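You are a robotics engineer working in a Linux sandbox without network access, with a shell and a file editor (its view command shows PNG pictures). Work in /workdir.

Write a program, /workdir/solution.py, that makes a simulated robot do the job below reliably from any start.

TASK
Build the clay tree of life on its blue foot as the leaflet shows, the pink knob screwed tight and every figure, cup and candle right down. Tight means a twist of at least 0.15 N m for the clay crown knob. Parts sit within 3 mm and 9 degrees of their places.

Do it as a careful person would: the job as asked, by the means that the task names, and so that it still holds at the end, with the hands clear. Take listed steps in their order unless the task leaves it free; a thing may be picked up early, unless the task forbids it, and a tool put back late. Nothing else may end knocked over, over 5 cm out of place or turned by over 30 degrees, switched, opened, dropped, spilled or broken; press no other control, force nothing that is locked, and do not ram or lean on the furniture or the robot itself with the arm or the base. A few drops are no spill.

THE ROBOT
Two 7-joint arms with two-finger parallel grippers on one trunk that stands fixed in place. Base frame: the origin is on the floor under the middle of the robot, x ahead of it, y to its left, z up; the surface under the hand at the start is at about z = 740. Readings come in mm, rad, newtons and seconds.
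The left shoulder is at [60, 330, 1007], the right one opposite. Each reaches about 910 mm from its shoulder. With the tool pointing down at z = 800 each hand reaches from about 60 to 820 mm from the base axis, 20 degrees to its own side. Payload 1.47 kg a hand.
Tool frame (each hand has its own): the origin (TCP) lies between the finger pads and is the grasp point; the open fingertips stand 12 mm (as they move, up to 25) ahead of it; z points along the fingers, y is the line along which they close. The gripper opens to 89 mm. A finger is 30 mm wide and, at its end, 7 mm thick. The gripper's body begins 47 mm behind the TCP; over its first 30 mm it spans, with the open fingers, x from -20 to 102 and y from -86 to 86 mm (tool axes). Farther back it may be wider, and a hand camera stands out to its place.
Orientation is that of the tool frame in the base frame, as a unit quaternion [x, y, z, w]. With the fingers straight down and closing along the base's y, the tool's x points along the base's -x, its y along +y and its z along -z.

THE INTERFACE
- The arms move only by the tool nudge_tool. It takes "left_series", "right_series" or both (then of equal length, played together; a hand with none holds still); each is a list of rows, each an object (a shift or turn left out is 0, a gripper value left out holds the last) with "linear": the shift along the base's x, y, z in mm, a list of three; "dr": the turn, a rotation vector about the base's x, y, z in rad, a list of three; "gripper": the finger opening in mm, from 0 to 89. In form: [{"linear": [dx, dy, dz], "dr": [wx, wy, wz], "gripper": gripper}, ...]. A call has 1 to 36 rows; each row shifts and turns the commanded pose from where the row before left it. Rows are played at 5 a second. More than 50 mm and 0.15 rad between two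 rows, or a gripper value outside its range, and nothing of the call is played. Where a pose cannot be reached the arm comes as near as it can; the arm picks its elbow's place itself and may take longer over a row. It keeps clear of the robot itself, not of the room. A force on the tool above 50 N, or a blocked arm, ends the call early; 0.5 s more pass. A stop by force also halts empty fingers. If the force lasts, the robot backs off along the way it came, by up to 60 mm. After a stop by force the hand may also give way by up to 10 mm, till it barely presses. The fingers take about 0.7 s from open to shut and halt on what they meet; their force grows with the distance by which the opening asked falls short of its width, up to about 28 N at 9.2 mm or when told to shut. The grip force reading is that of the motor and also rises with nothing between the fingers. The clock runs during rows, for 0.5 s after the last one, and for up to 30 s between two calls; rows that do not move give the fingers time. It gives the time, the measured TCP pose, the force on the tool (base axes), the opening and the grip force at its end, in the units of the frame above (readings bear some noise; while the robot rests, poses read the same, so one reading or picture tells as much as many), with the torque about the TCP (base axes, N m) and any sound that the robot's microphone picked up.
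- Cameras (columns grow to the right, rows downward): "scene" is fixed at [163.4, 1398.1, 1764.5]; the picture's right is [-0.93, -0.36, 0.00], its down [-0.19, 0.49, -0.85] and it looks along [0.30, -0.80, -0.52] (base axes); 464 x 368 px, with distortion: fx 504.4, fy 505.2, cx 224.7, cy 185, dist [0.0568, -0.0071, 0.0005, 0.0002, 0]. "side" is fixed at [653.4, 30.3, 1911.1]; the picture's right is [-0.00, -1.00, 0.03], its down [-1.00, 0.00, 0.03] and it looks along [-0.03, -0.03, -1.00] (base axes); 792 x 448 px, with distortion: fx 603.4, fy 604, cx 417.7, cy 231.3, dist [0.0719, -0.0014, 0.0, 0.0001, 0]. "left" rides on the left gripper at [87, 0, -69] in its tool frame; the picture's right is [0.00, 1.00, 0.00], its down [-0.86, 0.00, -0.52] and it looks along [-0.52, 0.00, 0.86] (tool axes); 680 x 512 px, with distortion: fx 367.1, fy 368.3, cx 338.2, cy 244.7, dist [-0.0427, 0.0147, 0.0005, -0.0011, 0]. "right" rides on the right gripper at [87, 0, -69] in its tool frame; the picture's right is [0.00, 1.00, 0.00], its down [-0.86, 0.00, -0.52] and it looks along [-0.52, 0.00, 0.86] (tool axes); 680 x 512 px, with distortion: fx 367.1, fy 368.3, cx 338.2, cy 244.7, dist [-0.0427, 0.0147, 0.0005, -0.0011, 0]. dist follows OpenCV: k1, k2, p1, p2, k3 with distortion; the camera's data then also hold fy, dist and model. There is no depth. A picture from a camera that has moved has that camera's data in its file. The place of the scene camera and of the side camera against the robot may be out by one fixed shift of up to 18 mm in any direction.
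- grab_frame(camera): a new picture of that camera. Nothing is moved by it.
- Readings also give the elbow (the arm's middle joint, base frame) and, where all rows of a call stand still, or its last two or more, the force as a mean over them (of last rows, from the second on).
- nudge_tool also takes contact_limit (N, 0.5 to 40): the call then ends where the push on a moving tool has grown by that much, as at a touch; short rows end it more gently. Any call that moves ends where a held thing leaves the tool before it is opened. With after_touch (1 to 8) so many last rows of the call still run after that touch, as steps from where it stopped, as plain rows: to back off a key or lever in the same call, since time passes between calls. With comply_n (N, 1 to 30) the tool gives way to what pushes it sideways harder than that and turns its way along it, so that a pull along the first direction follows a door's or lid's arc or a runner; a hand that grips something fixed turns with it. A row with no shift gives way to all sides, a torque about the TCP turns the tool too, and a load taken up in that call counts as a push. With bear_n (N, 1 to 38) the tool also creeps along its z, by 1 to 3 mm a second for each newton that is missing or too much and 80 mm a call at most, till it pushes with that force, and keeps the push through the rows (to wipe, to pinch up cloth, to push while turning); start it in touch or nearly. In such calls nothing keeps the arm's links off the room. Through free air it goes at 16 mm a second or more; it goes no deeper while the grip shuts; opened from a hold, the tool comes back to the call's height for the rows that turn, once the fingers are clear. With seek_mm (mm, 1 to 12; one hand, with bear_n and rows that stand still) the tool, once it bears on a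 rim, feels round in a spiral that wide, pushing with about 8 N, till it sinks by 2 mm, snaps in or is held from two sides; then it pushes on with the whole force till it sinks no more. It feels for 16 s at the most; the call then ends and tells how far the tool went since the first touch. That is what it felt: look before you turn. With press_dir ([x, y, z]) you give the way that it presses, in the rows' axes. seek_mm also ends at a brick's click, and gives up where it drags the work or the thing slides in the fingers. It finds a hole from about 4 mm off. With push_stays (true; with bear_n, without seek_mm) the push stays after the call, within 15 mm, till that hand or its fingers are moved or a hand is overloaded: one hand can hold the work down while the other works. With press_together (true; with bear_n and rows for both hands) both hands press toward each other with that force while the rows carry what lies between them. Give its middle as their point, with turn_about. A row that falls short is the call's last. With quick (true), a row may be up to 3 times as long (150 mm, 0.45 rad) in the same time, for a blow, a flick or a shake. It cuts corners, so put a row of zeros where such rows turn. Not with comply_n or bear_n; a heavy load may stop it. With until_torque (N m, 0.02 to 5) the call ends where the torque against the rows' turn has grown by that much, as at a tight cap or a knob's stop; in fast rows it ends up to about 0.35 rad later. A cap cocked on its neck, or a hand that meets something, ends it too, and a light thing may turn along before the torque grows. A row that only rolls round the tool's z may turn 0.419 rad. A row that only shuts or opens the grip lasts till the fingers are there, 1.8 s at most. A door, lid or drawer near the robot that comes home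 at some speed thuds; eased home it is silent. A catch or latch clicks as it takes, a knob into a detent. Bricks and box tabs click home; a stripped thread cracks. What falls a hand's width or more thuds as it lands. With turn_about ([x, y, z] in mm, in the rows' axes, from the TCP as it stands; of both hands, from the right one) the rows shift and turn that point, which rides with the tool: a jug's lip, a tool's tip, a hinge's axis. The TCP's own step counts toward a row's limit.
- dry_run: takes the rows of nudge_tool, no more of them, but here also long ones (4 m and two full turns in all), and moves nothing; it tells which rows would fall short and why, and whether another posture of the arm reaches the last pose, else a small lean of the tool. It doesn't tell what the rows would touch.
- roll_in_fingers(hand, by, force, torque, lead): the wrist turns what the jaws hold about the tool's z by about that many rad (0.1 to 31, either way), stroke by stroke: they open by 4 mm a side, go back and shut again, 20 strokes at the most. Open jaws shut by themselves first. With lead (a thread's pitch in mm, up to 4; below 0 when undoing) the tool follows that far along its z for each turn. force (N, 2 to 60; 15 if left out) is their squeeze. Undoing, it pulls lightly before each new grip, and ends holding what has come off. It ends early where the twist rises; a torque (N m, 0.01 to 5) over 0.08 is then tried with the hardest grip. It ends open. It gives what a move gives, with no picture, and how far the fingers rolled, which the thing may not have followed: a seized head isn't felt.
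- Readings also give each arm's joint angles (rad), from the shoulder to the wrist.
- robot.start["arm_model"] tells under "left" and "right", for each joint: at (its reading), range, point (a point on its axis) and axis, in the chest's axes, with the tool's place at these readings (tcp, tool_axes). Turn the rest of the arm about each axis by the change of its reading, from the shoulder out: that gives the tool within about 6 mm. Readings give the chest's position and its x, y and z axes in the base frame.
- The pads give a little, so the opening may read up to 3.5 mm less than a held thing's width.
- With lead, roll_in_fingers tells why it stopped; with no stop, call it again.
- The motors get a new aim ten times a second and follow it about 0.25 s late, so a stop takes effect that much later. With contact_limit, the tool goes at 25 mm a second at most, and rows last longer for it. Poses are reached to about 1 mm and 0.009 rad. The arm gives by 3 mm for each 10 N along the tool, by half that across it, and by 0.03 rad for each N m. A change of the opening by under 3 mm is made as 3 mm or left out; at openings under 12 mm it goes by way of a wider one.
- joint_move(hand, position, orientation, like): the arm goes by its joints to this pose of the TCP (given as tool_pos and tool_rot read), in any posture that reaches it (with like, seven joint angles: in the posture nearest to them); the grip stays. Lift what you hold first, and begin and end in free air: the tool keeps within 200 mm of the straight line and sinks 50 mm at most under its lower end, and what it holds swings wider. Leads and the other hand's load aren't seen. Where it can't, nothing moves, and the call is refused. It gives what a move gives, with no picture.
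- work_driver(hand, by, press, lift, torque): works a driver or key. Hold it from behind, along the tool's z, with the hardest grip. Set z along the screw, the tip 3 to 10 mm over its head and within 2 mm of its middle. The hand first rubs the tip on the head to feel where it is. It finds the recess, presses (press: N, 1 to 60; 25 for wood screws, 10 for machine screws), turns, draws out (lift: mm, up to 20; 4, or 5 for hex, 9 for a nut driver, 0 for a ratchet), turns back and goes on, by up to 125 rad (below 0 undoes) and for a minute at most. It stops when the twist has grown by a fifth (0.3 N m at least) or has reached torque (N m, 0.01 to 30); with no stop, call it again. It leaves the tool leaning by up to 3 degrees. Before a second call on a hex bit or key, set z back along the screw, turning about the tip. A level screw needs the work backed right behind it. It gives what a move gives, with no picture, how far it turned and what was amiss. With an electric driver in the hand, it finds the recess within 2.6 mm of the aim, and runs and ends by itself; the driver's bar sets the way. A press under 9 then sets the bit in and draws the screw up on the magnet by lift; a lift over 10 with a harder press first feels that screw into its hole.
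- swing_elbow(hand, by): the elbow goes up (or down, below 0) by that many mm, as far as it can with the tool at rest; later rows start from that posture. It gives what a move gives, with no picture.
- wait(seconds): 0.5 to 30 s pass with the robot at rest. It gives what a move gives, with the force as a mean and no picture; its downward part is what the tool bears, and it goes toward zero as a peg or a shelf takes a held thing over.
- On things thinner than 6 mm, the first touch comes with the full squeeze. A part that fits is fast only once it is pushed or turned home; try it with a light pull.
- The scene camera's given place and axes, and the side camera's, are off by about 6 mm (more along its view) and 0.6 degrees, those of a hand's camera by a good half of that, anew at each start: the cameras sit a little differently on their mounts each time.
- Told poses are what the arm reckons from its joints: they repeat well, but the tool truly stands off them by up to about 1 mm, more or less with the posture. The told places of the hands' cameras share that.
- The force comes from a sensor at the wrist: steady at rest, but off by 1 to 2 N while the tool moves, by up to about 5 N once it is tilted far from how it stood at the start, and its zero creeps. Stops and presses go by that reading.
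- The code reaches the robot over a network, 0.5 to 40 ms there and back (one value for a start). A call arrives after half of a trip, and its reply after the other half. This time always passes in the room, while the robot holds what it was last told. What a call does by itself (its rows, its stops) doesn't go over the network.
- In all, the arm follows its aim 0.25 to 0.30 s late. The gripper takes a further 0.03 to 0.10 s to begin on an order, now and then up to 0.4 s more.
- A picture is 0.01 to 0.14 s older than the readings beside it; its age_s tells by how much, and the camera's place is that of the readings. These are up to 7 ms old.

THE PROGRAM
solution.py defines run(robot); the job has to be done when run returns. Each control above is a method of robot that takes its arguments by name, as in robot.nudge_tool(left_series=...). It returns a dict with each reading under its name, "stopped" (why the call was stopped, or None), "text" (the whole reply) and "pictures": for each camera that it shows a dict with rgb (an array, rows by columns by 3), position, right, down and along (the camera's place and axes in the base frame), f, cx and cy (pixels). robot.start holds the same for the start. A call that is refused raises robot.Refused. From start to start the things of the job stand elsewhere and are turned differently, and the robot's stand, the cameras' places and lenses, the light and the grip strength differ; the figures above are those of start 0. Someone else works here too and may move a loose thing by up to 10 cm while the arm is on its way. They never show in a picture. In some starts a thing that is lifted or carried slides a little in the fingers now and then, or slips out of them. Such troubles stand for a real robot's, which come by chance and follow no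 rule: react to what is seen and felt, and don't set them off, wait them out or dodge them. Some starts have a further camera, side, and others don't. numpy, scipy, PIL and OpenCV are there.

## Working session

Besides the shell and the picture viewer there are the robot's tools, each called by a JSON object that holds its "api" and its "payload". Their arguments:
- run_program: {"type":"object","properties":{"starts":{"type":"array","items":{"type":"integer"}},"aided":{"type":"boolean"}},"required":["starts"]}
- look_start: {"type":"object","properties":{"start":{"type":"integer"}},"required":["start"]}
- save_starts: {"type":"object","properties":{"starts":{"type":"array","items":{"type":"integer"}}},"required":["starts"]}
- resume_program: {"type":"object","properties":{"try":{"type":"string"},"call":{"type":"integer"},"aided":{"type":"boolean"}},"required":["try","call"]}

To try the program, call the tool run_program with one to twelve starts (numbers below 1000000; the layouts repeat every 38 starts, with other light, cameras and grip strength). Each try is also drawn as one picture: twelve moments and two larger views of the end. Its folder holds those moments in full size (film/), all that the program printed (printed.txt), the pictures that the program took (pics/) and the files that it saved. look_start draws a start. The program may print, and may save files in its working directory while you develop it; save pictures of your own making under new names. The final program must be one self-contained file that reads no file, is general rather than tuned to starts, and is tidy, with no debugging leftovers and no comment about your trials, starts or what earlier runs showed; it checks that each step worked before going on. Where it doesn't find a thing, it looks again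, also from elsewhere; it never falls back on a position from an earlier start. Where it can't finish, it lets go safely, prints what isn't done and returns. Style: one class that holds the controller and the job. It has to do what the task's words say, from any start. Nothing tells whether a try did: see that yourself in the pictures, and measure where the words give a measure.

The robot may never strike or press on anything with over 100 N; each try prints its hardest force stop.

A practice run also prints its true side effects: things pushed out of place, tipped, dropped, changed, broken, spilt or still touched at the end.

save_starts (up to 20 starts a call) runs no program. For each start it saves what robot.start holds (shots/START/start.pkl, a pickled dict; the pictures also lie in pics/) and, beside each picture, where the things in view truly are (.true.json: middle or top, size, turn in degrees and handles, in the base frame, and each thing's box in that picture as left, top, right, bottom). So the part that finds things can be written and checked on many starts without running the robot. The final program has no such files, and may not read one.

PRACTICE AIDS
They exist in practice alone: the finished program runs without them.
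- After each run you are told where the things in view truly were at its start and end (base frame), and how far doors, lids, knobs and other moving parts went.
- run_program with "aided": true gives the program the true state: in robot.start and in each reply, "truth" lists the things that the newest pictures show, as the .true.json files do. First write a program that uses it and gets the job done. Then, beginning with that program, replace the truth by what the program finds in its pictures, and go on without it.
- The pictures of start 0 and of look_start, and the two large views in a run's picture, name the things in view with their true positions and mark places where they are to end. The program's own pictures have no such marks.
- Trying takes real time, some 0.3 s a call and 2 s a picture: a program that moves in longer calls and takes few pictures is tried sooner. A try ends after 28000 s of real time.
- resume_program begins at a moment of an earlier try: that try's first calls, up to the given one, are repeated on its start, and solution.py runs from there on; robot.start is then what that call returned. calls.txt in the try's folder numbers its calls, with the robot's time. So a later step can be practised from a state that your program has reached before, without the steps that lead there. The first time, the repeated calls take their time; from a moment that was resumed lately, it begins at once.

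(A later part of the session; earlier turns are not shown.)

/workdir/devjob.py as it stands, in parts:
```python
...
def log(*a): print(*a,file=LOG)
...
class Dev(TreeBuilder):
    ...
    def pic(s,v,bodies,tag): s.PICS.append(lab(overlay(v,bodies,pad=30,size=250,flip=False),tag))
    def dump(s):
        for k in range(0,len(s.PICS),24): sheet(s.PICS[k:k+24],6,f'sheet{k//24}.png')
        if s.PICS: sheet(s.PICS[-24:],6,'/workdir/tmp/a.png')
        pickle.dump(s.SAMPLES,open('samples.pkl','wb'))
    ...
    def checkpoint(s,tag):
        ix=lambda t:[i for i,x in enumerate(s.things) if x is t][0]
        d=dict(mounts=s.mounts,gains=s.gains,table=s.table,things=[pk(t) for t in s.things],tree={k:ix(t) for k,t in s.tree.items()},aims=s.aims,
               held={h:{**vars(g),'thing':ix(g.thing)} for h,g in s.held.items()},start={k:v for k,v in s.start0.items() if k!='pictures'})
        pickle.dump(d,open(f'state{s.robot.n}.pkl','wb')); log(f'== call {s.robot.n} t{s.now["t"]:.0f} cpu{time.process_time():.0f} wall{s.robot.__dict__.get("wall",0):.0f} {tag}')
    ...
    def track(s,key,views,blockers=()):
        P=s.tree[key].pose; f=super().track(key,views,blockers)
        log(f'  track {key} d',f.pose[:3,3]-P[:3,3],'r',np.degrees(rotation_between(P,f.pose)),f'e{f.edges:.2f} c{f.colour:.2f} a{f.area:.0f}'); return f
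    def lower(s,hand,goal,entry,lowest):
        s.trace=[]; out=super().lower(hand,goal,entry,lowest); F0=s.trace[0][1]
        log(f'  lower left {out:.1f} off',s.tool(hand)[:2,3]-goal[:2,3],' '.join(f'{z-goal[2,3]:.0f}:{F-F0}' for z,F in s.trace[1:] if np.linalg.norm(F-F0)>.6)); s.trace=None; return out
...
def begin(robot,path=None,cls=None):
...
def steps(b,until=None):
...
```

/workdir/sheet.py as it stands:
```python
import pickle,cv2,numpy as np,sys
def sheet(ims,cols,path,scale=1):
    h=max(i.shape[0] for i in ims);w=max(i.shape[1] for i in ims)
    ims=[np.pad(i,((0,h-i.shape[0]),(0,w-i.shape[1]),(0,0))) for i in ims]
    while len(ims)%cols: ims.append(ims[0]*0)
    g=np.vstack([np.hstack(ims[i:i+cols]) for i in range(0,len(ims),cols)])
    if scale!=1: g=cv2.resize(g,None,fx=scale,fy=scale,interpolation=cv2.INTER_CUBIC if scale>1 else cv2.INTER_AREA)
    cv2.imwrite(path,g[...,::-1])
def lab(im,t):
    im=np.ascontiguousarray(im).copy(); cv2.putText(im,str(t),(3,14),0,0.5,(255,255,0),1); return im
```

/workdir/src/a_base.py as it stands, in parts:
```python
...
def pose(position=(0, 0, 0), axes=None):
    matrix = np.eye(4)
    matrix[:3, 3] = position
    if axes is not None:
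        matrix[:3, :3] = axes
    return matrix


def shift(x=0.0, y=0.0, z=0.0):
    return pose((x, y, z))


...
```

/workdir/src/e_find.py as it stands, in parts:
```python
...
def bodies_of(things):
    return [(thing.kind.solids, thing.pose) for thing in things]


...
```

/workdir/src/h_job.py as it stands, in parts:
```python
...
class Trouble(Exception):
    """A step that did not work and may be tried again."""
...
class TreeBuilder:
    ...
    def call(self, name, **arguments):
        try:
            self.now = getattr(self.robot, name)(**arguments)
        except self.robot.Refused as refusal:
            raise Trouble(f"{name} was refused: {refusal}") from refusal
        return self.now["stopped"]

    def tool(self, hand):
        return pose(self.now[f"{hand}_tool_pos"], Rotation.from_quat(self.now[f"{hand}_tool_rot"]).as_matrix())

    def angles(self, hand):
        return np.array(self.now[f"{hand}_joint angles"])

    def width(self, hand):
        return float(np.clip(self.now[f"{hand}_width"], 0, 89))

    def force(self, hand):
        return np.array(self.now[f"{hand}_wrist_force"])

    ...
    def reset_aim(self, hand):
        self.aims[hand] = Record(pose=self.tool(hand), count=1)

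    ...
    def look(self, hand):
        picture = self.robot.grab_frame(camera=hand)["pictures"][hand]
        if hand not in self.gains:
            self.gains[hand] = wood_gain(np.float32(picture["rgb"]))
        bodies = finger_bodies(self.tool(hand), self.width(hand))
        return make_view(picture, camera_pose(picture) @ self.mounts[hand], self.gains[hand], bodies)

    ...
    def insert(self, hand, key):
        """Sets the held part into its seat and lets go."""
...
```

```bash
cd /workdir && cat src/d_vision.py src/f_arm.py; cut -c1-200 src/c_palette.py
```

```text
# ---------------------------------------------------------------- pictures

def colour_features(rgb):
    logs = np.log(np.asarray(rgb, np.float32) + 8)
    return np.stack([logs[..., 0] - logs[..., 1], logs[..., 2] - logs[..., 1],
                     np.log(np.mean(rgb, -1) + 8)], -1)


def colour_table():
    """For each of 64 x 64 x 64 colours, the chance of each paint."""
    grid = np.stack(np.meshgrid(*[np.arange(64) * 4 + 1.5] * 3, indexing="ij"), -1)
    features = colour_features(grid.reshape(-1, 3))
    chances = np.full((len(features), len(COLOURS)), 1e-5, np.float32)
    for name, weight, mean, (a, b, c, d, e, f) in PALETTE:
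        spread = np.array([[a, 0, 0], [b, c, 0], [d, e, f]])
        away = ((features - mean) @ np.linalg.inv(spread).T) ** 2
        chances[:, COLOURS.index(name)] += weight / (a * c * f) * (1 + away.sum(1) / 8) ** -5.5
    return chances / chances.sum(1, keepdims=True)


CHANCES = colour_table()


def chances_of(rgb):
    cell = np.clip(rgb, 0, 255).astype(np.int32) >> 2
    return CHANCES[(cell[..., 0] << 12) + (cell[..., 1] << 6) + cell[..., 2]]


def straightened(picture):
    """The picture without lens distortion, and its focal length and centre."""
    f, cx, cy = picture["f"], picture["cx"], picture["cy"]
    lens = np.array([[f, 0, cx], [0, picture.get("fy", f), cy], [0, 0, 1]])
    ideal = np.array([[f, 0, cx], [0, f, cy], [0, 0, 1]])
    maps = cv2.initUndistortRectifyMap(lens, np.array(picture.get("dist", np.zeros(5)), float), None,
                                       ideal, picture["rgb"].shape[1::-1], cv2.CV_32FC1)
    rgb = cv2.remap(np.float32(picture["rgb"]), *maps, cv2.INTER_CUBIC, borderMode=cv2.BORDER_REPLICATE)
    return np.clip(rgb, 0, 255), f, np.array([cx, cy])


def camera_pose(picture):
    axes = np.column_stack([picture["right"], picture["down"], picture["along"]])
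    return pose(picture["position"], Rotation.from_matrix(axes).as_matrix())


def wood_gain(rgb):
    """Factors that bring the table's colour in this picture to the palette's."""
    pixels = rgb[::3, ::3].reshape(-1, 3)
    features = colour_features(pixels)
    centre = colour_features(WOOD)[:2]
    for width in (0.16, 0.08, 0.05):
        wood = (np.abs(features[:, :2] - centre).max(1) < width) & (pixels[:, 1] > 45)
        if wood.sum() < 200:
            return np.ones(3)
        centre = np.median(features[wood, :2], 0)
    return WOOD / np.median(pixels[wood], 0)


def project(view, points):
    local = apply(inverse(view.pose), points)
    return local[..., :2] / np.maximum(local[..., 2:], 1) * view.f + view.centre


def rays(view, pixels):
    local = np.column_stack([(np.reshape(pixels, (-1, 2)) - view.centre) / view.f,
                             np.ones(np.size(pixels) // 2)])
    return local @ view.pose[:3, :3].T / np.linalg.norm(local, axis=1, keepdims=True)


def at_height(view, pixel, height):
    direction = rays(view, pixel)[0]
    return view.pose[:3, 3] + direction * (height - view.pose[2, 3]) / min(direction[2], -1e-3)


def in_picture(view, pixels, margin=0):
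    return ((pixels >= margin) & (pixels <= np.array(view.rgb.shape[1::-1]) - 1 - margin)).all(-1)


def sample(image, pixels):
    pixels = np.float32(pixels)
    return cv2.remap(image, pixels[..., 0], pixels[..., 1], cv2.INTER_LINEAR,
                     borderMode=cv2.BORDER_REPLICATE)


def first_hit(view, bodies, pixels):
    """Depth and colour (-1: nothing) of what the posed bodies show at these pixels."""
    directions = rays(view, pixels)
    depth = np.full(len(directions), np.inf)
    colour = np.full(len(directions), -1)
    for solids, place in bodies:
        reach, index = cast(solids, apply(inverse(place), view.pose[:3, 3]), directions @ place[:3, :3])
        nearer = reach < depth
        depth[nearer] = reach[nearer]
        colour[nearer] = np.array([piece.colour for piece in solids])[index[nearer]]
    return depth, colour


def outline(view, solids, place, others=(), spacing=2.0):
    """Visible colour edges of a posed body: points, outward image normals, inner colours."""
    points, normals, colours = [], [], []
    for piece in solids:
        corners = apply(place, piece.points)
        if apply(inverse(view.pose), corners)[:, 2].min() < 20:
            continue
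        pixels = project(view, corners)
        ring = cv2.convexHull(np.float32(pixels), returnPoints=False).ravel()
        ring = np.append(ring, ring[0])
        sides = np.diff(pixels[ring], axis=0)
        lengths = np.linalg.norm(sides, axis=1) + 1e-9
        ends = np.cumsum(lengths)
        along = np.arange(spacing / 2, ends[-1], max(spacing, ends[-1] / 300))
        side = np.searchsorted(ends, along)
        share = (1 - (ends[side] - along) / lengths[side])[:, None]
        points.append(corners[ring[side]] * (1 - share) + corners[ring[side + 1]] * share)
        normals.append(sides[side, ::-1] * (1, -1) / lengths[side, None])
        colours.append(np.full(len(side), piece.colour))
    if not points:
        return np.zeros((0, 3)), np.zeros((0, 2)), np.zeros(0, int)
    points, normals, colours = map(np.concatenate, (points, normals, colours))
    pixels = project(view, points)
    probes = np.concatenate([pixels + normals * step for step in (-1.0, 0.7, 2.2)])
    depth, seen = (a.reshape(3, -1) for a in first_hit(view, [(solids, place)], probes))
    own = np.linalg.norm(points - view.pose[:3, 3], axis=1)
    keep = in_picture(view, pixels, 6) & (seen[0] == colours) & (seen[1:] != colours).all(0)
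    keep &= depth[1] > own - 1.5
    depth, seen = (a.reshape(3, -1) for a in first_hit(view, others, probes))
    keep &= (depth > own).all(0) & (seen[1:] != colours).all(0)
    return points[keep], normals[keep], colours[keep]


def find_edges(view, points, normals, colours, reach):
    """How far along its normal each outline point's edge lies in the picture, and how clearly."""
    steps = np.arange(-reach - 2, reach + 2.01, 0.5)
    profile = sample(view.rgb, project(view, points)[:, None] + normals[:, None] * steps[:, None])
    inside = np.take_along_axis(chances_of(profile), colours[:, None, None], 2)[..., 0]
    slope = np.linalg.norm(profile[:, 5:-3] - profile[:, 3:-5], axis=2)
    drop = np.clip((inside[:, :-8] + inside[:, 1:-7] - inside[:, 7:-1] - inside[:, 8:]) / 2, 0, 1)
    steps = steps[4:-4]
    peak = np.zeros(slope.shape, bool)
    peak[:, 1:-1] = (slope[:, 1:-1] >= slope[:, :-2]) & (slope[:, 1:-1] >= slope[:, 2:])
    merit = peak * drop * np.minimum(slope / 12, 1)
    best = np.clip((merit * np.exp(-(steps / reach) ** 2)).argmax(1), 1, len(steps) - 2)
    rows = np.arange(len(best))
    before, top, after = (slope[rows, best + k] for k in (-1, 0, 1))
    fine = np.clip(0.25 * (after - before) / np.maximum(2 * top - before - after, 1e-6), -0.25, 0.25)
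    return steps[best] + fine, merit[rows, best]


def edge_terms(view, solids, place, others, reach, centre, spacing=2.0):
    """Edge offsets, their weights and their slopes against a move of the body about centre."""
    points, normals, colours = outline(view, solids, place, others, spacing)
    if not len(points):
        return np.zeros(0), np.zeros(0), np.zeros((0, 6))
    offsets, merit = find_edges(view, points, normals, colours, reach)
    local = apply(inverse(view.pose), points)
    pull = np.column_stack([normals, -(normals * local[:, :2]).sum(1) / local[:, 2]])
    pull = (pull * view.f / local[:, 2:]) @ view.pose[:3, :3].T
    return offsets, merit, np.column_stack([pull, np.cross(points - centre, pull)])

# ---------------------------------------------------------------- the arms

DOWN = pose(axes=np.diag([1.0, -1.0, -1.0]))
LENS = np.array([87.0, 0, -69])


def eye_pose(point, azimuth, tilt, span):
    """The tool's pose at which its camera looks at the point from this far."""
    return pose(point) @ turn(Z, azimuth) @ turn(Y, -tilt) @ DOWN @ pose(span * unit((0.52, 0, -0.855)) - LENS)


def arm_model(start, hand):
    chest = pose(start["chest position"], np.transpose(start["chest axes"]))
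    model = start["arm_model"][hand]
    axes = Rotation.from_matrix(np.transpose(model["tool_axes"])).as_matrix()
    low, high = np.transpose(model["range"])
    return Record(at=np.array(model["at"]), low=low + 0.08, high=high - 0.08, points=apply(chest, model["point"]),
                  axes=np.array([unit(chest[:3, :3] @ axis) for axis in model["axis"]]),
                  tool=chest @ pose(model["tcp"], axes), shoulder=apply(chest, model["point"][0]))


def forward(arm, angles):
    """The tool's pose and each joint's point and axis at these joint angles."""
    axes, offset = np.eye(3), np.zeros(3)
    points, pivots = np.empty((2, 7, 3))
    for k, change in enumerate(angles - arm.at):
        points[k], pivots[k] = axes @ arm.points[k] + offset, axes @ arm.axes[k]
        axes = axes @ spin(arm.axes[k] * change)
        offset = points[k] - axes @ arm.points[k]
    return pose(offset, axes) @ arm.tool, points, pivots


def solve(arm, goal, angles):
    """Joint angles near the given ones, with the elbow up, that bring the tool to the goal; or None."""
    angles = np.clip(angles, arm.low, arm.high)
    for attempt in range(30):
        tool, points, pivots = forward(arm, angles)
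        error = np.r_[(goal[:3, 3] - tool[:3, 3]) / 300, cv2.Rodrigues(goal[:3, :3] @ tool[:3, :3].T)[0].ravel()]
        if error @ error < 4e-6:
            return angles
        slopes = np.r_[np.cross(pivots, tool[:3, 3] - points).T / 300, pivots.T]
        drift = np.array([0, 0, -0.2 * angles[2] * (attempt < 8), 0, 0, 0, 0])
        step = drift + slopes.T @ np.linalg.solve(slopes @ slopes.T + 2e-3 * np.eye(6), error - slopes @ drift)
        angles = np.clip(angles + step * min(1, 0.5 / np.abs(step).max()), arm.low, arm.high)
    return None


def posture(arm, goal):
    """Joint angles for the goal in the arm's plain posture, or None."""
    wrist = apply(goal, (0, 0, -247)) - arm.shoulder
    if np.linalg.norm(wrist) > 722:
        return None
    stretch = np.clip(np.linalg.norm(wrist) / 720, 0.4, 0.95)
    angles = np.array([np.radians(heading(wrist)) * np.sign(arm.axes[0, 2]), 2.2 * stretch - 1.4, 0,
                       3.5 - 2.6 * stretch, 0, 1.0, 0])
    tool = forward(arm, angles)[0]
    twist = heading(goal[:3, :3].T @ aligning(tool[:3, 2], goal[:3, 2])[:3, :3] @ tool[:3, 0])
    angles[6] = -np.radians(twist) * np.sign(arm.axes[6] @ arm.tool[:3, 2])
    return solve(arm, goal, angles)


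# ---------------------------------------------------------------- room to move

def hull(solids):
    """The solids' face planes side by side, for quick gaps."""
    most = max(len(piece.offsets) for piece in solids)
    planes = np.array([np.resize(np.column_stack([piece.normals, piece.offsets]), (most, 4)) for piece in solids])
    corners = np.concatenate([piece.points for piece in solids])
    return Record(planes=np.float32(planes), outermost=corners[ConvexHull(corners).vertices], solids=solids,
                  middle=(corners.min(0) + corners.max(0)) / 2, half=np.ptp(corners, axis=0) / 2)


def gaps(shape, points):
    """At least how far each point lies outside the shape."""
    heights = shape.planes[..., :3].reshape(-1, 3) @ np.float32(points).T + shape.planes[..., 3].reshape(-1, 1)
    return heights.reshape(*shape.planes.shape[:2], -1).max(1).min(0)


@functools.cache
def gripper(width):
    tip, half = finger_reach(width), width / 2
    finger = [rounded(16, tip - 41.3, tip, 3.9, half, half + 6.9),
              box((-8.2, 8.2), (half + 6.9, half + 13.8), (tip - 50, tip - 9.4)),
              box((-15, 15), (half + 3, half + 19), (tip - 39,)) + box((-15, 15), (14, 45), (-85,))
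              + box((-7, 7), (half + 39,), (tip - 58, tip - 68))]
    trunk = [box((-22, 29), (-52, 52), (-45,)) + box((-38, 38), (-52, 52), (-150,)),
             slab([(30, -130), (30, -117), (82, -87), (87, -96)], -6, 6),
             slab([(73, -78), (87, -99), (112, -85), (98, -63)], -14, 14),
             box((-58, -25), (-17, 17), (-119, -80)), box((-10, 10), (-54, 54), (-174, -154)),
             lathe([(38, -150), (38, -297)], 8)]
    return hull([solid("dark", points, turn(Z, side)) for points in finger for side in (0, 180)]
                + [solid("white", points) for points in trunk])


@functools.cache
def gripper_skin(width):
    return np.concatenate([skin(gripper(width).solids[:4], 2.5), skin(gripper(width).solids[4:], 7)])


@functools.cache
def envelope(name):
    """A slightly coarse hull of a part, for carrying it past other things."""
    sort = KINDS[name]
    normals = spread_directions(40)
    piece = Record(normals=normals, offsets=-(sort.corners @ normals.T).max(0),
                   points=sort.corners[ConvexHull(sort.corners).vertices])
    return hull([piece])


def cloud(points, floor=-np.inf):
    """Points to keep clear of, sorted into small cubes, over a level floor."""
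    points = np.concatenate([*points, np.full((1, 3), 1e4)])
    points = points[points[:, 2] > floor + 1]
    cube = np.unique(np.floor(points / 14).astype(int) @ (1, 1000, 1000000), return_inverse=True)[1]
    counts, points = np.bincount(cube), points[np.argsort(cube)]
    starts = np.cumsum(counts) - counts
    low, high = np.minimum.reduceat(points, starts), np.maximum.reduceat(points, starts)
    return Record(points=points, starts=starts, counts=counts, centres=(low + high) / 2,
                  radii=np.linalg.norm(high - low, axis=1) / 2, floor=floor)


def cropped(obstacles, middle, radius):
    near = np.linalg.norm(obstacles.centres - middle, axis=1) < radius
    return Record(**{**vars(obstacles), **{name: getattr(obstacles, name)[near]
                                           for name in ("starts", "counts", "centres", "radii")}})


def clearance(shape, place, obstacles, enough):
    """The gap between a posed shape and the obstacles, up to enough."""
    back = inverse(place)
    gap = min(enough, (shape.outermost @ place[2, :3]).min() + place[2, 3] - obstacles.floor)
    centres = apply(back, obstacles.centres)
    near = np.flatnonzero((np.abs(centres - shape.middle) < shape.half + gap + 12).all(1))
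    if len(near):
        rough = gaps(shape, centres[near])
        gap = min(gap, (rough + obstacles.radii[near]).min())
        near = near[rough - obstacles.radii[near] < gap]
    if len(near):
        counts = obstacles.counts[near]
        members = np.repeat(obstacles.starts[near] - np.cumsum(counts) + counts, counts) + np.arange(counts.sum())
        gap = min(gap, gaps(shape, apply(back, obstacles.points[members])).min())
    return gap


def limb_points(arm, angles):
    """Points along the forearm and wrist, each within 52 mm of the arm's skin."""
    tool, joints, _ = forward(arm, angles)
    return np.concatenate([np.linspace(joints[3], joints[5], 10), np.linspace(joints[5], apply(tool, (0, 0, -247)), 3)])


def limb_clearance(arm, angles, obstacles):
    limb = limb_points(arm, angles)
    points = obstacles.centres[obstacles.centres[:, 2] > limb[:, 2].min() - 110]
    return min(cdist(points, limb).min() - 10, limb[:, 2].min() - obstacles.floor) - 52


# ---------------------------------------------------------------- paths

def length(a, b):
    """The size of a move in mm, with a turn counted by the row's limits."""
    return max(distance(a, b), 330 * np.linalg.norm(rotation_between(a, b)))


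def between(start, end):
    count = int(np.ceil(length(start, end) / 20 - 1e-3))
    return [start] + [blend(start, end, k / count) for k in range(1, count + 1)]


def swung(arm, first, last, start, end):
    """A straight move that rolls the hand the way round that its wrist can go."""
    lean = aligning(start[:3, 2], end[:3, 2])
    roll = heading((lean @ start)[:3, :3].T @ end[:3, 0])
    unrolled = solve(arm, end @ turn(Z, -roll), first)
    if unrolled is None:
        unrolled = first
    needed = np.degrees(last[6] - unrolled[6]) * np.sign(arm.axes[6] @ arm.tool[:3, 2])
    roll = needed + wrap(roll - needed)
    upright = end @ turn(Z, -roll)
    count = int(np.ceil(max(distance(start, end), 5.8 * (abs(roll) + angle(start[:3, 2], end[:3, 2]))) / 20 - 1e-3))
    return [start] + [blend(start, upright, k / count) @ turn(Z, roll * k / count) for k in range(1, count + 1)]


def eased(path, stride):
    """Poses along the path, one for each row, that start and end slowly."""
    along = np.cumsum([0] + [length(a, b) + 1e-6 for a, b in zip(path, path[1:])])
    pace = [1.0]
    while sum(pace) * stride < along[-1] * 1.02 or len(pace) < min(3, along[-1] / 6):
        count = len(pace) + 1
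        pace = [min(1, 0.4 * (k + 1), 0.4 * (count - k)) for k in range(count)]
    places = np.interp(np.cumsum(pace) / sum(pace) * along[-1], along, np.arange(len(path)))
    return [blend(path[int(min(place, len(path) - 2))], path[int(min(place, len(path) - 2)) + 1],
                  place - int(min(place, len(path) - 2))) for place in places]

# ---------------------------------------------------------------- paints
# Each paint is a mix of blobs over log(red / green), log(blue / green) and log(brightness):
# its name, the blob's weight, its middle and the lower triangle of its spread.

COLOURS = ("table", "floor", "rack", "orange", "yellow", "teal", "pink", "red", "purple", "green",
           "blue", "white", "dark")
WOOD = np.array([140.0, 108.0, 72.0])
PALETTE = (
    ("table", 0.24, (0.250, -0.369, 4.309), (0.036, 0.000, 0.053, -0.054, 0.050, 0.200)),
    ("table", 0.51, (0.249, -0.359, 4.591), (0.027, 0.002, 0.039, -0.033, -0.002, 0.148)),
    ("table", 1.25, (0.240, -0.365, 4.745), (0.025, 0.001, 0.035, -0.037, 0.005, 0.101)),
    ("floor", 0.50, (0.518, -0.310, 4.245), (0.044, -0.005, 0.054, -0.037, 0.050, 0.188)),
    ("rack", 0.81, (0.313, -0.483, 4.872), (0.026, -0.005, 0.036, -0.082, 0.018, 0.129)),
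    ("rack", 0.19, (0.362, -0.517, 4.439), (0.036, -0.025, 0.068, -0.067, 0.057, 0.170)),
    ("orange", 0.39, (0.760, -0.879, 4.267), (0.091, -0.113, 0.211, -0.114, -0.062, 0.202)),
    ("orange", 0.61, (0.724, -0.839, 4.681), (0.051, -0.088, 0.125, -0.059, 0.003, 0.131)),
    ("yellow", 0.26, (0.325, -0.892, 4.726), (0.065, -0.068, 0.093, -0.143, 0.003, 0.169)),
    ("yellow", 0.38, (0.303, -1.254, 4.846), (0.038, -0.135, 0.238, -0.070, -0.002, 0.128)),
    ("yellow", 0.36, (0.370, -1.563, 4.393), (0.052, -0.117, 0.344, -0.085, -0.026, 0.224)),
    ("teal", 0.40, (-0.482, -0.038, 4.373), (0.189, -0.016, 0.045, 0.002, 0.069, 0.257)),
    ("teal", 0.60, (-0.261, -0.063, 4.619), (0.080, -0.032, 0.049, -0.004, 0.050, 0.216)),
    ("pink", 0.77, (0.857, 0.279, 4.698), (0.137, 0.086, 0.058, -0.100, 0.086, 0.141)),
    ("pink", 0.23, (0.915, 0.272, 4.232), (0.126, 0.082, 0.081, -0.100, 0.095, 0.253)),
    ("red", 0.56, (1.212, -0.285, 4.123), (0.134, 0.034, 0.110, -0.013, 0.047, 0.219)),
    ("red", 0.44, (1.109, -0.163, 4.476), (0.199, -0.009, 0.061, -0.112, 0.054, 0.118)),
    ("purple", 0.59, (0.354, 0.473, 4.535), (0.103, 0.155, 0.076, -0.198, 0.009, 0.147)),
    ("purple", 0.41, (0.434, 0.512, 4.063), (0.097, 0.135, 0.129, -0.110, -0.005, 0.279)),
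    ("green", 0.26, (-0.206, -0.758, 4.079), (0.147, -0.072, 0.182, -0.021, 0.126, 0.281)),
    ("green", 0.18, (-0.526, -0.720, 4.228), (0.083, 0.013, 0.091, 0.058, -0.027, 0.204)),
    ("green", 0.56, (-0.187, -0.765, 4.515), (0.040, 0.036, 0.102, -0.021, 0.094, 0.190)),
    ("blue", 0.41, (-0.026, 0.312, 4.461), (0.075, -0.073, 0.108, -0.057, -0.159, 0.264)),
    ("blue", 0.59, (-0.138, 0.535, 4.245), (0.082, -0.031, 0.064, -0.029, -0.020, 0.204)),
    ("white", 0.63, (0.114, -0.165, 5.017), (0.029, -0.005, 0.035, -0.086, 0.046, 0.161)),
    ("white", 0.37, (0.127, -0.167, 4.577), (0.035, -0.005, 0.067, -0.033, 0.107, 0.228)),
    ("dark", 0.27, (0.361, -0.592, 3.350), (0.218, -0.097, 0.189, -0.066, -0.012, 0.241)),
    ("dark", 0.57, (0.194, -0.240, 3.688), (0.083, -0.058, 0.122, 0.053, -0.086, 0.261)),
    ("dark", 0.17, (0.140, -0.157, 4.202), (0.049, -0.018, 0.056, -0.106, 0.057, 0.193)),
)
```

```bash
cd /workdir && cat src/e_find.py; cat lib.py; cat L
```

```text
# ---------------------------------------------------------------- finding things

def spread_directions(count):
    height = 1 - (2 * np.arange(count) + 1) / count
    around = np.arange(count) * np.pi * (3 - 5 ** 0.5)
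    return np.column_stack([np.cos(around), np.sin(around), 0 * height]) * np.sqrt(1 - height ** 2)[:, None] \
        + np.outer(height, Z)


DIRECTIONS = spread_directions(300)


def develop(view, rgb):
    view.rgb = np.float32(rgb)
    cell = np.clip(cv2.GaussianBlur(view.rgb, (0, 0), 0.7), 0, 255).astype(np.int32) >> 2
    view.cell = (cell[..., 0] << 12) + (cell[..., 1] << 6) + cell[..., 2]


def make_view(picture, place, gain, fingers):
    rgb, f, centre = straightened(picture)
    view = Record(f=f, centre=centre, pose=place, fingers=fingers)
    develop(view, rgb * gain)
    view.hidden = silhouette(view, fingers, 3)
    return view


def silhouette(view, bodies, grow=0):
    mask = np.zeros(view.rgb.shape[:2], np.uint8)
    for solids, place in bodies:
        for piece in solids:
            corners = apply(place, piece.points)
            if apply(inverse(view.pose), corners)[:, 2].min() > 5:
                cv2.fillConvexPoly(mask, cv2.convexHull(np.int32(project(view, corners).round())), 1)
    return cv2.dilate(mask, np.ones((2 * grow + 1, 2 * grow + 1), np.uint8)) > 0


def seen_from(view, frame):
    """The same view, with places counted from another frame."""
    back = inverse(frame)
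    return Record(**{**vars(view), "pose": back @ view.pose,
                     "fingers": [(solids, back @ place) for solids, place in view.fingers]})


def pixels_of(view, points):
    """Rows and columns of the points, and whether they are in open view."""
    pixels = project(view, points)
    inside = in_picture(view, pixels)
    columns, rows = np.moveaxis(np.where(inside[..., None], pixels + 0.5, 0).astype(int), -1, 0)
    return rows, columns, inside & ~view.hidden[rows, columns]


def look_of(sort, direction):
    """Evenly spread points on and just round the kind as seen from one of the DIRECTIONS."""
    if direction not in sort.looks:
        frame = pose(sort.centre + DIRECTIONS[direction] * 3000) @ aligning(Z, -DIRECTIONS[direction])
        flat = apply(inverse(frame), sort.corners)[:, :2]
        step = np.sqrt(np.ptp(flat, axis=0).prod() / 400)
        lines = (np.arange(a - 2.5 * step, b + 3 * step, step) for a, b in zip(flat.min(0), flat.max(0)))
        grid = np.stack(np.meshgrid(*lines, [3000.0]), -1).reshape(-1, 3) @ frame[:3, :3].T
        grid /= np.linalg.norm(grid, axis=1, keepdims=True)
        depth, index = cast(sort.solids, frame[:3, 3], grid)
        hit = np.flatnonzero(index >= 0)
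        gap, nearest = cKDTree(3000 * grid[hit]).query(3000 * grid)
        keep = (gap == 0) | (gap > 1.2 * step) & (gap < 2.5 * step)
        source = hit[nearest[keep]]
        sort.looks[direction] = Record(
            points=frame[:3, 3] + grid[keep] * depth[source, None], inside=gap[keep] == 0, area=step ** 2,
            colours=np.array([piece.colour for piece in sort.solids])[index[source]])
    return sort.looks[direction]


def agreement(sort, places, views, ground=-np.inf, others=()):
    """For each pose: the area whose colour is right less the area where it is wrong, and the area seen."""
    places = np.asarray(places)
    gain, area = np.zeros((2, len(places)))
    centres = places[:, :3, :3] @ sort.centre + places[:, :3, 3]
    for view in views:
        toward = np.einsum("nji,nj->ni", places[:, :3, :3], view.pose[:3, 3] - centres)
        nearest = (toward @ DIRECTIONS.T).argmax(1)
        for direction in np.unique(nearest):
            look, group = look_of(sort, direction), nearest == direction
            world = look.points @ places[group, :3, :3].transpose(0, 2, 1) + places[group, None, :3, 3]
            rows, columns, open_ = pixels_of(view, world)
            open_ &= world[..., 2] > ground - np.where(look.inside, 0.5, 50)
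            if others:
                depth = first_hit(view, others, project(view, world))[0].reshape(open_.shape)
                open_ &= depth > np.linalg.norm(world - view.pose[:3, 3], axis=2) - np.where(look.inside, 1.5, 6)
            chance = CHANCES[view.cell[rows, columns], look.colours]
            gain[group] += look.area * (np.where(look.inside, 2 * chance - 1, -1.5 * chance) * open_).sum(1)
            area[group] += look.area * (open_ & look.inside).sum(1)
    return gain / len(views), area / len(views)


def climb(sort, places, views, ground, moves, scales):
    """Moves each pose for as long as that makes it agree better with the views."""
    places = np.array(places)
    rows = np.arange(len(places))
    for scale in scales:
        steps = [np.zeros(6)] + [way * scale * np.array(move, float) for move in moves for way in (-1, 1)]
        centres = places[:, :3, :3] @ sort.centre + places[:, :3, 3]
        tries = np.array([[moved(place, step, centre) for step in steps] for place, centre in zip(places, centres)])
        gain = agreement(sort, tries.reshape(-1, 4, 4), views, ground)[0].reshape(len(places), -1)
        places, best = tries[rows, gain.argmax(1)], gain.max(1)
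    return places[np.argsort(-best)]


def fit(sort, place, views, freedom, others=(), reaches=(5, 3, 2, 2), ground=None):
    """Lays the outline on the pictures' edges; freedom holds the pose's spread in mm and degrees."""
    start, centre = place, apply(place, sort.centre)
    firmness = 1 / np.r_[freedom[:3], np.radians(freedom[3:])] ** 2
    for reach in reaches:
        middle = apply(place, sort.centre)
        terms = [edge_terms(view, sort.solids, place, [*view.fingers, *others], reach, middle) for view in views]
        offsets, merit, slopes = (np.concatenate(column) for column in zip(*terms))
        drift = np.r_[middle - centre, rotation_between(start, place)]
        prior, pull = np.diag(firmness), -firmness * drift
        if ground is not None:
            corners = apply(place, sort.corners)
            lowest = corners[corners[:, 2].argmin()]
            row = np.r_[Z, np.cross(lowest - middle, Z)]
            prior, pull = prior + np.outer(row, row), pull + row * (ground - lowest[2])
        step = np.zeros(6)
        for width in (reach, reach / 2, reach / 3):
            weights = 0.5 * merit / (1 + ((offsets - slopes @ step) / width) ** 2) ** 2
            normal = slopes.T @ (slopes * weights[:, None]) + prior
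            step = np.linalg.solve(normal, slopes.T @ (weights * offsets) + pull)
        place = moved(place, step, middle)
    matched = (merit > 0.2) & (np.abs(offsets - slopes @ step) < 1.2)
    gain, area = (value[0] for value in agreement(sort, [place], views, others=others))
    return Record(kind=sort, pose=place, edges=matched.sum() / max(len(matched), 20), gain=gain,
                  colour=gain / max(area, 1), area=area)


def best_views(views, point, count):
    """The nearest views that have the point in open sight."""
    around = point + np.array([(0, 0, 0), (12, 0, 0), (-12, 0, 0), (0, 12, 0), (0, -12, 0)])
    views = [view for view in views if pixels_of(view, around)[2].all()]
    return sorted(views, key=lambda view: np.linalg.norm(view.pose[:3, 3] - point))[:count]


def claims(view, things):
    """For each pixel, one bit for each paint that known things account for there."""
    bits = np.zeros(view.rgb.shape[:2], np.int32)
    for thing in things:
        for colour in {piece.colour for piece in thing.kind.solids}:
            pieces = [piece for piece in thing.kind.solids if piece.colour == colour]
            bits[silhouette(view, [(pieces, thing.pose)], 2)] |= -1 if thing.kind.name == "leaflet" else 1 << colour
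    return bits


def colour_maps(views, grid, heights, known=()):
    """How well the views agree on each paint at the points of a level grid, at each height."""
    total = np.zeros((len(heights), *grid.shape[:2], len(COLOURS)), np.float32)
    count = np.full((*total.shape[:3], 1), 0.2, np.float32)
    for view in views:
        bits = claims(view, known)
        for level, height in enumerate(heights):
            rows, columns, open_ = pixels_of(view, np.dstack([grid, np.full(grid.shape[:2], height)]))
            rows, columns = rows[open_], columns[open_]
            free = ~bits[rows, columns, None] >> np.arange(len(COLOURS)) & 1
            total[level, open_] += CHANCES[view.cell[rows, columns]] * free
            count[level, open_] += 1
    return total / count


def level_grid(low, high):
    return np.stack(np.meshgrid(*(np.arange(a, b, 4.0) for a, b in zip(low, high)), indexing="ij"), -1)


def table_outline(views, height):
    """The corners of the largest stretch of wood in front of the robot."""
    grid = level_grid((100, -900), (1300, 900))
    wood = colour_maps(views, grid, [height])[0][..., [COLOURS.index("table"), COLOURS.index("rack")]].sum(-1) > 0.6
    _, labels, sizes, _ = cv2.connectedComponentsWithStats(cv2.erode(np.uint8(wood), np.ones((3, 3))))
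    top = np.float32(grid[labels == 1 + sizes[1:, cv2.CC_STAT_AREA].argmax()])
    return cv2.boxPoints(cv2.minAreaRect(top))


def backdrop(table):
    """Points on what stands along the table's far edge, and on the shelf above it."""
    far = table.corners[:, 0].max()
    section = [(far - 80, z) for z in range(0, 600, 20)] + [(x, 590) for x in np.arange(far - 170, far - 80, 20)]
    return np.array([(x, y, table.height + z) for x, z in section for y in range(-800, 801, 20)])


def inset(corners, point):
    """How far the point lies inside the outline."""
    return cv2.pointPolygonTest(corners, (float(point[0]), float(point[1])), True)


def spots(sort, grid, maps, table):
    """Places on the table where the kind's key colour gathers."""
    blur = 1.5 if sort.size < 60 else 3 if "bough" in sort.name else 10
    strength = np.max([cv2.GaussianBlur(level, (0, 0), blur) - cv2.GaussianBlur(level, (0, 0), 4 * blur)
                       for level in maps[..., sort.key].sum(-1)], 0)
    reach = int(4 * blur) | 1
    peaks = (strength >= cv2.dilate(strength, np.ones((reach, reach)))) & (strength > 0.1)
    found = grid[peaks][np.argsort(-strength[peaks])]
    return [spot for spot in found if inset(table.corners, spot) > 5][:4 * sort.count + 8]


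def attitudes(sort, tilt):
    """Ways in which the kind may stand or lie at this tilt."""
    period = max(sort.period, 1)
    if tilt % 180 == 0:
        return [turn(X, tilt) @ turn(Z, yaw) for yaw in range(0, period, 10)]
    return [turn(Z, yaw) @ turn(Y, tilt) @ turn(Z, roll) for roll in range(0, period, 45) for yaw in range(0, 360, 20)]


def sight_line(sort, view, point):
    """The direction in which the view has the kind's key colour, close to the point."""
    pixel = project(view, point)
    radius = min(sort.size, 60) * view.f / np.linalg.norm(point - view.pose[:3, 3])
    offsets = np.stack(np.meshgrid(*[np.linspace(-radius, radius, 25)] * 2), -1).reshape(-1, 2)
    offsets = offsets[np.linalg.norm(offsets, axis=1) <= radius]
    for _ in range(3):
        near = np.clip(pixel + offsets, 0, np.array(view.cell.shape[::-1]) - 1).astype(int)
        weights = CHANCES[view.cell[near[:, 1], near[:, 0]]][:, sort.key].sum(1) + 1e-6
        pixel = pixel + weights @ offsets / weights.sum()
    return rays(view, pixel)[0]


def resting(sort, attitude, origin, direction, ground):
    """The pose in which the kind rests on the ground with its centre on a line."""
    centre = apply(attitude, sort.centre)
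    height = ground + centre[2] - (sort.corners @ attitude[2, :3]).min()
    return pose(origin + direction * (height - origin[2]) / direction[2] - centre) @ attitude


def locate(sort, spot, views, table, others):
    """The best reading of the views as a thing of this kind at about this spot, or None."""
    middle = np.r_[spot[:2], table.height + 22]
    views = best_views(views, middle, 4)
    if not views:
        return None
    on_rack = sort.size < 60 and any((np.abs(apply(inverse(other.pose), middle)[:2]) < (108, 68)).all()
                                     for other in others if other.kind.name == "rack")
    ground = table.height + RACK_TOP * on_rack
    line = (views[0].pose[:3, 3], sight_line(sort, views[0], middle)) if sort.loose else (middle, Z)
    rests = [(tilt, ground) for tilt in sort.tilts or [0]] + [(0, ground - sort.stem)] * bool(on_rack and sort.stem)
    groups = [np.array([resting(sort, attitude, *line, level) for attitude in attitudes(sort, tilt)])
              for tilt, level in rests]
    places = np.concatenate([group[np.argsort(-agreement(sort, group, views, ground)[0])[:6]] for group in groups])
    stride = np.clip(sort.size / 12, 2.5, 12)
    moves = [(stride, 0, 0, 0, 0, 0), (0, stride, 0, 0, 0, 0), (0, 0, 0, 0, 0, stride / sort.size)]
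    scales = (3, 2, 2, 1, 1, 0.5, 0.5) if sort.loose else (6, 4, 4, 2, 2, 2, 1, 1, 1, 0.5)
    places = climb(sort, places, views, ground, moves, scales)
    gain, area = agreement(sort, places, views, ground)
    if gain[0] <= 0.15 * area[0]:
        return None
    starts, found, bodies = [], [], bodies_of(others)
    for place in places[gain > 0.75 * gain[0]]:
        if len(starts) < 4 and all(difference(sort, place, other) > 25 for other in starts):
            starts.append(place)
            if abs(place[2, 2]) > 0.999:
                found.append(fit(sort, place, views, (8, 8, 0.05, 0.02, 0.02, 15), bodies, (8, 5, 3, 2, 2)))
            else:
                found.append(fit(sort, place, views, (6, 6, 6, 20, 20, 20), bodies, (5, 4, 3, 2, 2), ground))
    return max(found, key=merit_of)


def remeasure(thing, views, table, others):
    """The best reading of the views as this thing at about its known pose, or None."""
    sort, bodies = thing.kind, bodies_of(others)
    freedom = (4, 4, 0.3, 0.05, 0.05, 10) if abs(thing.pose[2, 2]) > 0.999 else (4, 4, 2, 12, 12, 12)
    readings = [fit(sort, thing.pose, views, freedom, bodies, (9, 6, 4, 3, 2)),
                locate(sort, centre_of(thing), views, table, others)]
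    readings = [each for each in readings if each and each.edges > 0.4 and each.colour > 0.1
                and not any(overlap(each, other) for other in others)]
    return max(readings, key=merit_of, default=None)


def absent(thing, views, others):
    """Whether the views have the thing's place in open sight, and show something else there."""
    gain, area = (value[0] for value in agreement(thing.kind, [thing.pose], views, others=others))
    return area > 0.25 * thing.kind.size ** 2 and gain < -0.25 * area


def shifted(thing, view, others):
    """Whether the view shows the thing away from its known pose."""
    found = fit(thing.kind, thing.pose, [view], (3, 3, 0.1, 0.1, 0.1, 5), others, (9, 6, 4, 2))
    return found.area > 60 and (found.edges < 0.25 or np.linalg.norm(centre_of(found) - centre_of(thing)) > 3)


def fit_held(sort, place, views):
    """The pose of a part in the fingers; one view leaves its distance from the camera as it was."""
    frame = pose(views[0].pose[:3, 3]) @ aligning(Z, apply(place, sort.centre) - views[0].pose[:3, 3])
    freedom = (3, 3, 0.1 if len(views) == 1 else 3, 6, 6, 10)
    found = fit(sort, inverse(frame) @ place, [seen_from(view, frame) for view in views], freedom,
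                reaches=(14, 10, 6, 4, 3, 2))
    found.pose = frame @ found.pose
    return found


def in_sight(lens, points, blockers):
    """Whether nothing stands between the lens and the points."""
    spans = np.linalg.norm(np.subtract(points, lens), axis=1)
    directions = np.subtract(points, lens) / spans[:, None]
    return all((cast(solids, apply(inverse(place), lens), directions @ place[:3, :3])[0] > spans - 3).all()
               for solids, place in blockers)


def difference(sort, a, b):
    """Degrees by which two poses of the kind look turned."""
    lean = angle(a[:3, 2], b[:3, 2])
    if not sort.period:
        return lean
    righted = aligning(b[:3, 2], a[:3, 2]) @ b
    return max(lean, abs(wrap(heading(a[:3, :3].T @ righted[:3, 0]), sort.period)))


def merit_of(thing):
    return thing.gain * (0.3 + thing.edges) * (1.08 if thing.pose[2, 2] > 0.999 else 1)


def centre_of(thing):
    return apply(thing.pose, thing.kind.centre)


def bodies_of(things):
    return [(thing.kind.solids, thing.pose) for thing in things]


def overlap(a, b):
    """Whether two readings claim the same room."""
    small, large = sorted((a, b), key=lambda thing: thing.kind.size)
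    if np.linalg.norm(centre_of(a) - centre_of(b)) > small.kind.size + large.kind.size:
        return False
    points = apply(inverse(large.pose) @ small.pose, small.kind.skin)
    inside = np.any([(points @ piece.normals.T + piece.offsets).max(1) < 1.5 for piece in large.kind.solids], 0)
    return inside.mean() > (0.45 if large.kind.name == "rack" and small.kind.loose else 0.2)


def detect(views, table, wanted, known=()):
    """Up to the wanted number of things of each kind, apart from those that are known."""
    grid = level_grid(table.corners.min(0) - 20, table.corners.max(0) + 20)
    things = list(known)
    for names in (["foot", "rack", "leaflet"], ["wide bough"], ["narrow bough"],
                  [name for name, sort in KINDS.items() if sort.loose]):
        sorts = [KINDS[name] for name in names if wanted.get(name)]
        if not sorts:
            continue
        maps = colour_maps(views, grid, table.height + np.array([10, 22, 34, 46]), things)
        readings = [locate(sort, spot, views, table, things)
                    for sort in sorts for spot in spots(sort, grid, maps, table)]
        for thing in sorted(filter(None, readings), key=merit_of, reverse=True):
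            room = wanted[thing.kind.name] - sum(other.kind is thing.kind for other in things[len(known):])
            if room and thing.edges > (0.42 if thing.kind.loose else 0.2) and not any(overlap(thing, other) for other in things):
                things.append(thing)
    return things[len(known):]


def calibrate(shots, things, reaches):
    """The move of a hand camera, in its own axes, that lays its fingers and the upright things on its pictures.

    Returns that move and how far the table lies above where the things were taken to stand."""
    spread = np.r_[4, 4, 4, np.radians([0.5] * 3), 2, np.tile([3, 3, 0.05], len(things))]
    values = np.zeros(len(spread))
    for reach in reaches:
        mount, rows = moved(np.eye(4), values[:6], np.zeros(3)), []
        places = [moved(thing.pose, np.r_[x, y, values[6], 0, 0, yaw], thing.pose[:3, 3])
                  for thing, (x, y, yaw) in zip(things, values[7:].reshape(-1, 3))]
        bodies = [(thing.kind.solids, place) for thing, place in zip(things, places)]
        for shot in shots:
            view = Record(**{**vars(shot), "pose": shot.pose @ mount})
            targets = [(FINGER, place, [(KNUCKLE, place)], None) for _, place in view.fingers]
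            targets += [(*body, view.fingers + bodies[:k] + bodies[k + 1:], 7 + 3 * k) for k, body in enumerate(bodies)]
            for solids, place, others, column in targets:
                offsets, merit, slopes = edge_terms(view, solids, place, others, reach, place[:3, 3], 4.0)
                row = np.zeros((len(offsets), len(spread)))
                about_lens = slopes[:, 3:] + np.cross(place[:3, 3] - view.pose[:3, 3], slopes[:, :3])
                row[:, :3], row[:, 3:6] = -slopes[:, :3] @ view.pose[:3, :3], -about_lens @ view.pose[:3, :3]
                if column:
                    row[:, [column, column + 1, 6, column + 2]] = slopes[:, [0, 1, 2, 5]]
                rows.append((offsets, merit * (1 if column else 0.2), row))
        offsets, merit, slopes = (np.concatenate(column) for column in zip(*rows))
        step = np.zeros(len(spread))
        for width in (reach, reach / 2, reach / 3):
            weights = merit / (1 + ((offsets - slopes @ step) / width) ** 2) ** 2
            step = np.linalg.solve(slopes.T @ (slopes * weights[:, None]) + np.diag(spread ** -2),
                                   slopes.T @ (weights * offsets) - values / spread ** 2)
        values += step
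    return moved(np.eye(4), values[:6], np.zeros(3)), values[6]
import glob,os,pickle,sys
def _load(upto):
    for f in sorted(glob.glob('/workdir/src/*.py')):
        if os.path.basename(f)[0]<=upto: exec(compile(open(f).read(),f,'exec'),globals())
_load(os.environ.get('UPTO','z'))
from sheet import sheet,lab
PAINT=np.array([(140,108,72),(90,40,40),(220,160,100),(255,100,0),(255,220,0),(0,200,200),(255,100,200),(220,0,0),(130,0,200),(0,180,0),(0,0,255),(255,255,255),(0,0,0)],np.uint8)
def mkview(p,gain=None):
    rgb,f,c=straightened(p); g=wood_gain(rgb) if gain is None else gain
    return Record(rgb=np.float32(rgb*g),f=f,centre=c,pose=camera_pose(p),gain=g)
def overlay(view,bodies,pad=12,size=420,edges=True,gamma=0.75,flip=True,others=()):
    px=np.concatenate([project(view,apply(T,s.points)) for S,T in bodies for s in S])
    H,W=view.rgb.shape[:2]
    lo=np.maximum(px.min(0)-pad,0);hi=np.minimum(px.max(0)+pad,[W,H])
    if (hi<=lo+2).any(): return np.zeros((size,size,3),np.uint8)
    k=size/(hi-lo).max(); M=np.array([[k,0,-lo[0]*k],[0,k,-lo[1]*k]])
    im=cv2.warpAffine(np.uint8(255*(np.clip(view.rgb,0,255)/255)**gamma),M,tuple(np.int32((hi-lo)*k)),flags=cv2.INTER_CUBIC)
    if edges:
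      for S,T in bodies:
        P,N,C=outline(view,S,T,[b for b in bodies if b[0] is not S or b[1] is not T]+list(others),spacing=max(0.7,5/k))
        for u in (project(view,P)-lo)*k: cv2.circle(im,tuple(np.int32(u*16)),12,(0,255,255),-1,cv2.LINE_AA,4)
    return im[::-1,::-1] if flip else im
#!/bin/bash
# print the log of the newest run (or run number $1), from line pattern $2
d=$(ls -d /workdir/runs/${1:-}* | tail -1); echo $d; cat $d/log.txt
```

```bash
cd /workdir && cat > solution.py <<'EOF'
import sys; sys.path.insert(0,'/workdir')
from devjob import *
class K(Dev):
    def screw(s,hand,use):
        def st(tag): log(tag,s.tool(hand)[:3,3]-use.tool[:3,3],'F',s.force(hand),'T',np.round(s.now[hand+'_torque'],3).tolist(),'w',s.width(hand),'q7 %.2f'%s.angles(hand)[6],s.now['stopped'])
        s.lower(hand,use.tool,12,-3); st('bears')
        for k in range(3):
            s.call('roll_in_fingers',hand=hand,by=25 if k==0 else 12,force=20,torque=0.06,lead=1.2); log(s.now['text'][:200],{a:b for a,b in s.now.items() if not a.startswith(('left','right','chest','text','pictures'))}); log(s.now['text'][-300:]); st('roll'); s.reset_aim(hand)
            v=s.look(hand); f=fit(KINDS['knob'],shift(z=1)@use.place,[v],(.3,.3,5,.3,.3,1),reaches=(25,15,8,4,2)); log('seen',f.pose[:3,3]-use.place[:3,3]); s.pic(v,bodies_of([f]),'knob')
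            s.track('narrow bough',[v])
            s.checkpoint('rolled')
        s.dump()
        raise Trouble('end')
def run(robot):
    b=begin(robot,'/workdir/runs/015_start0/state553.pkl',K); steps(b,'sun')
EOF
```

```text
(no output)
```

{"api": "resume_program", "payload": {"try": "runs/015_start0", "call": 553}}

```text
start 0: the program ran to its end; ended at 1016 s after 34 calls; force stops 0; side effects: none; picture: runs/017_start0/film.png
truly, at the start (base frame, mm): short trunk bead middle [469.0, -371.0, 751.0], turned 129.0 degrees; wide clay bough middle [458.0, -130.0, 765.0], turned -101.0 degrees; tall trunk bead middle [450.0, -448.0, 762.0], turned -148.0 degrees; narrow clay bough middle [507.0, 252.0, 764.0], turned -96.0 degrees; clay marigold middle [770.0, 72.0, 759.0], turned 63.0 degrees; clay candle cup middle [749.0, -212.0, 754.0], turned 79.0 degrees; long candle middle [764.0, -271.0, 783.0], turned -116.0 degrees; clay marigold middle [541.0, -92.0, 759.0], turned 0.0 degrees; clay candle cup middle [675.0, -289.0, 767.0], turned -116.0 degrees; long candle middle [739.0, -321.0, 783.0], turned -116.0 degrees; clay marigold middle [463.0, 159.0, 751.0], turned -104.0 degrees; clay candle cup middle [650.0, -339.0, 767.0], turned -116.0 degrees; short candle middle [715.0, -371.0, 773.0], turned -116.0 degrees; clay marigold middle [595.0, 345.0, 759.0], turned -107.0 degrees; clay candle cup middle [625.0, -389.0, 767.0], turned -116.0 degrees; short candle middle [690.0, -421.0, 773.0], turned -116.0 degrees
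truly, at the end (base frame, mm): short trunk bead middle [650.0, -100.0, 787.0], turned -92.0 degrees; wide clay bough middle [650.0, -100.0, 823.0], turned -90.0 degrees; tall trunk bead middle [650.0, -100.0, 844.0], turned -108.0 degrees; narrow clay bough middle [650.0, -100.0, 890.0], turned -90.0 degrees; clay marigold middle [689.0, -140.0, 782.0], turned 120.0 degrees; clay candle cup middle [749.0, -212.0, 754.0], turned 79.0 degrees; long candle middle [764.0, -271.0, 783.0], turned -116.0 degrees; clay marigold middle [690.0, -61.0, 782.0], turned -90.0 degrees; long candle middle [739.0, -321.0, 783.0], turned -116.0 degrees; clay marigold middle [611.0, -139.0, 782.0], turned -120.0 degrees; clay candle cup middle [650.0, -339.0, 767.0], turned -116.0 degrees; short candle middle [715.0, -371.0, 773.0], turned -116.0 degrees; clay marigold middle [612.0, -62.0, 782.0], turned -120.0 degrees; clay candle cup middle [625.0, -389.0, 767.0], turned -116.0 degrees; short candle middle [690.0, -421.0, 773.0], turned -116.0 degrees; clay bird middle [650.0, -3.0, 847.0], turned -98.0 degrees
```

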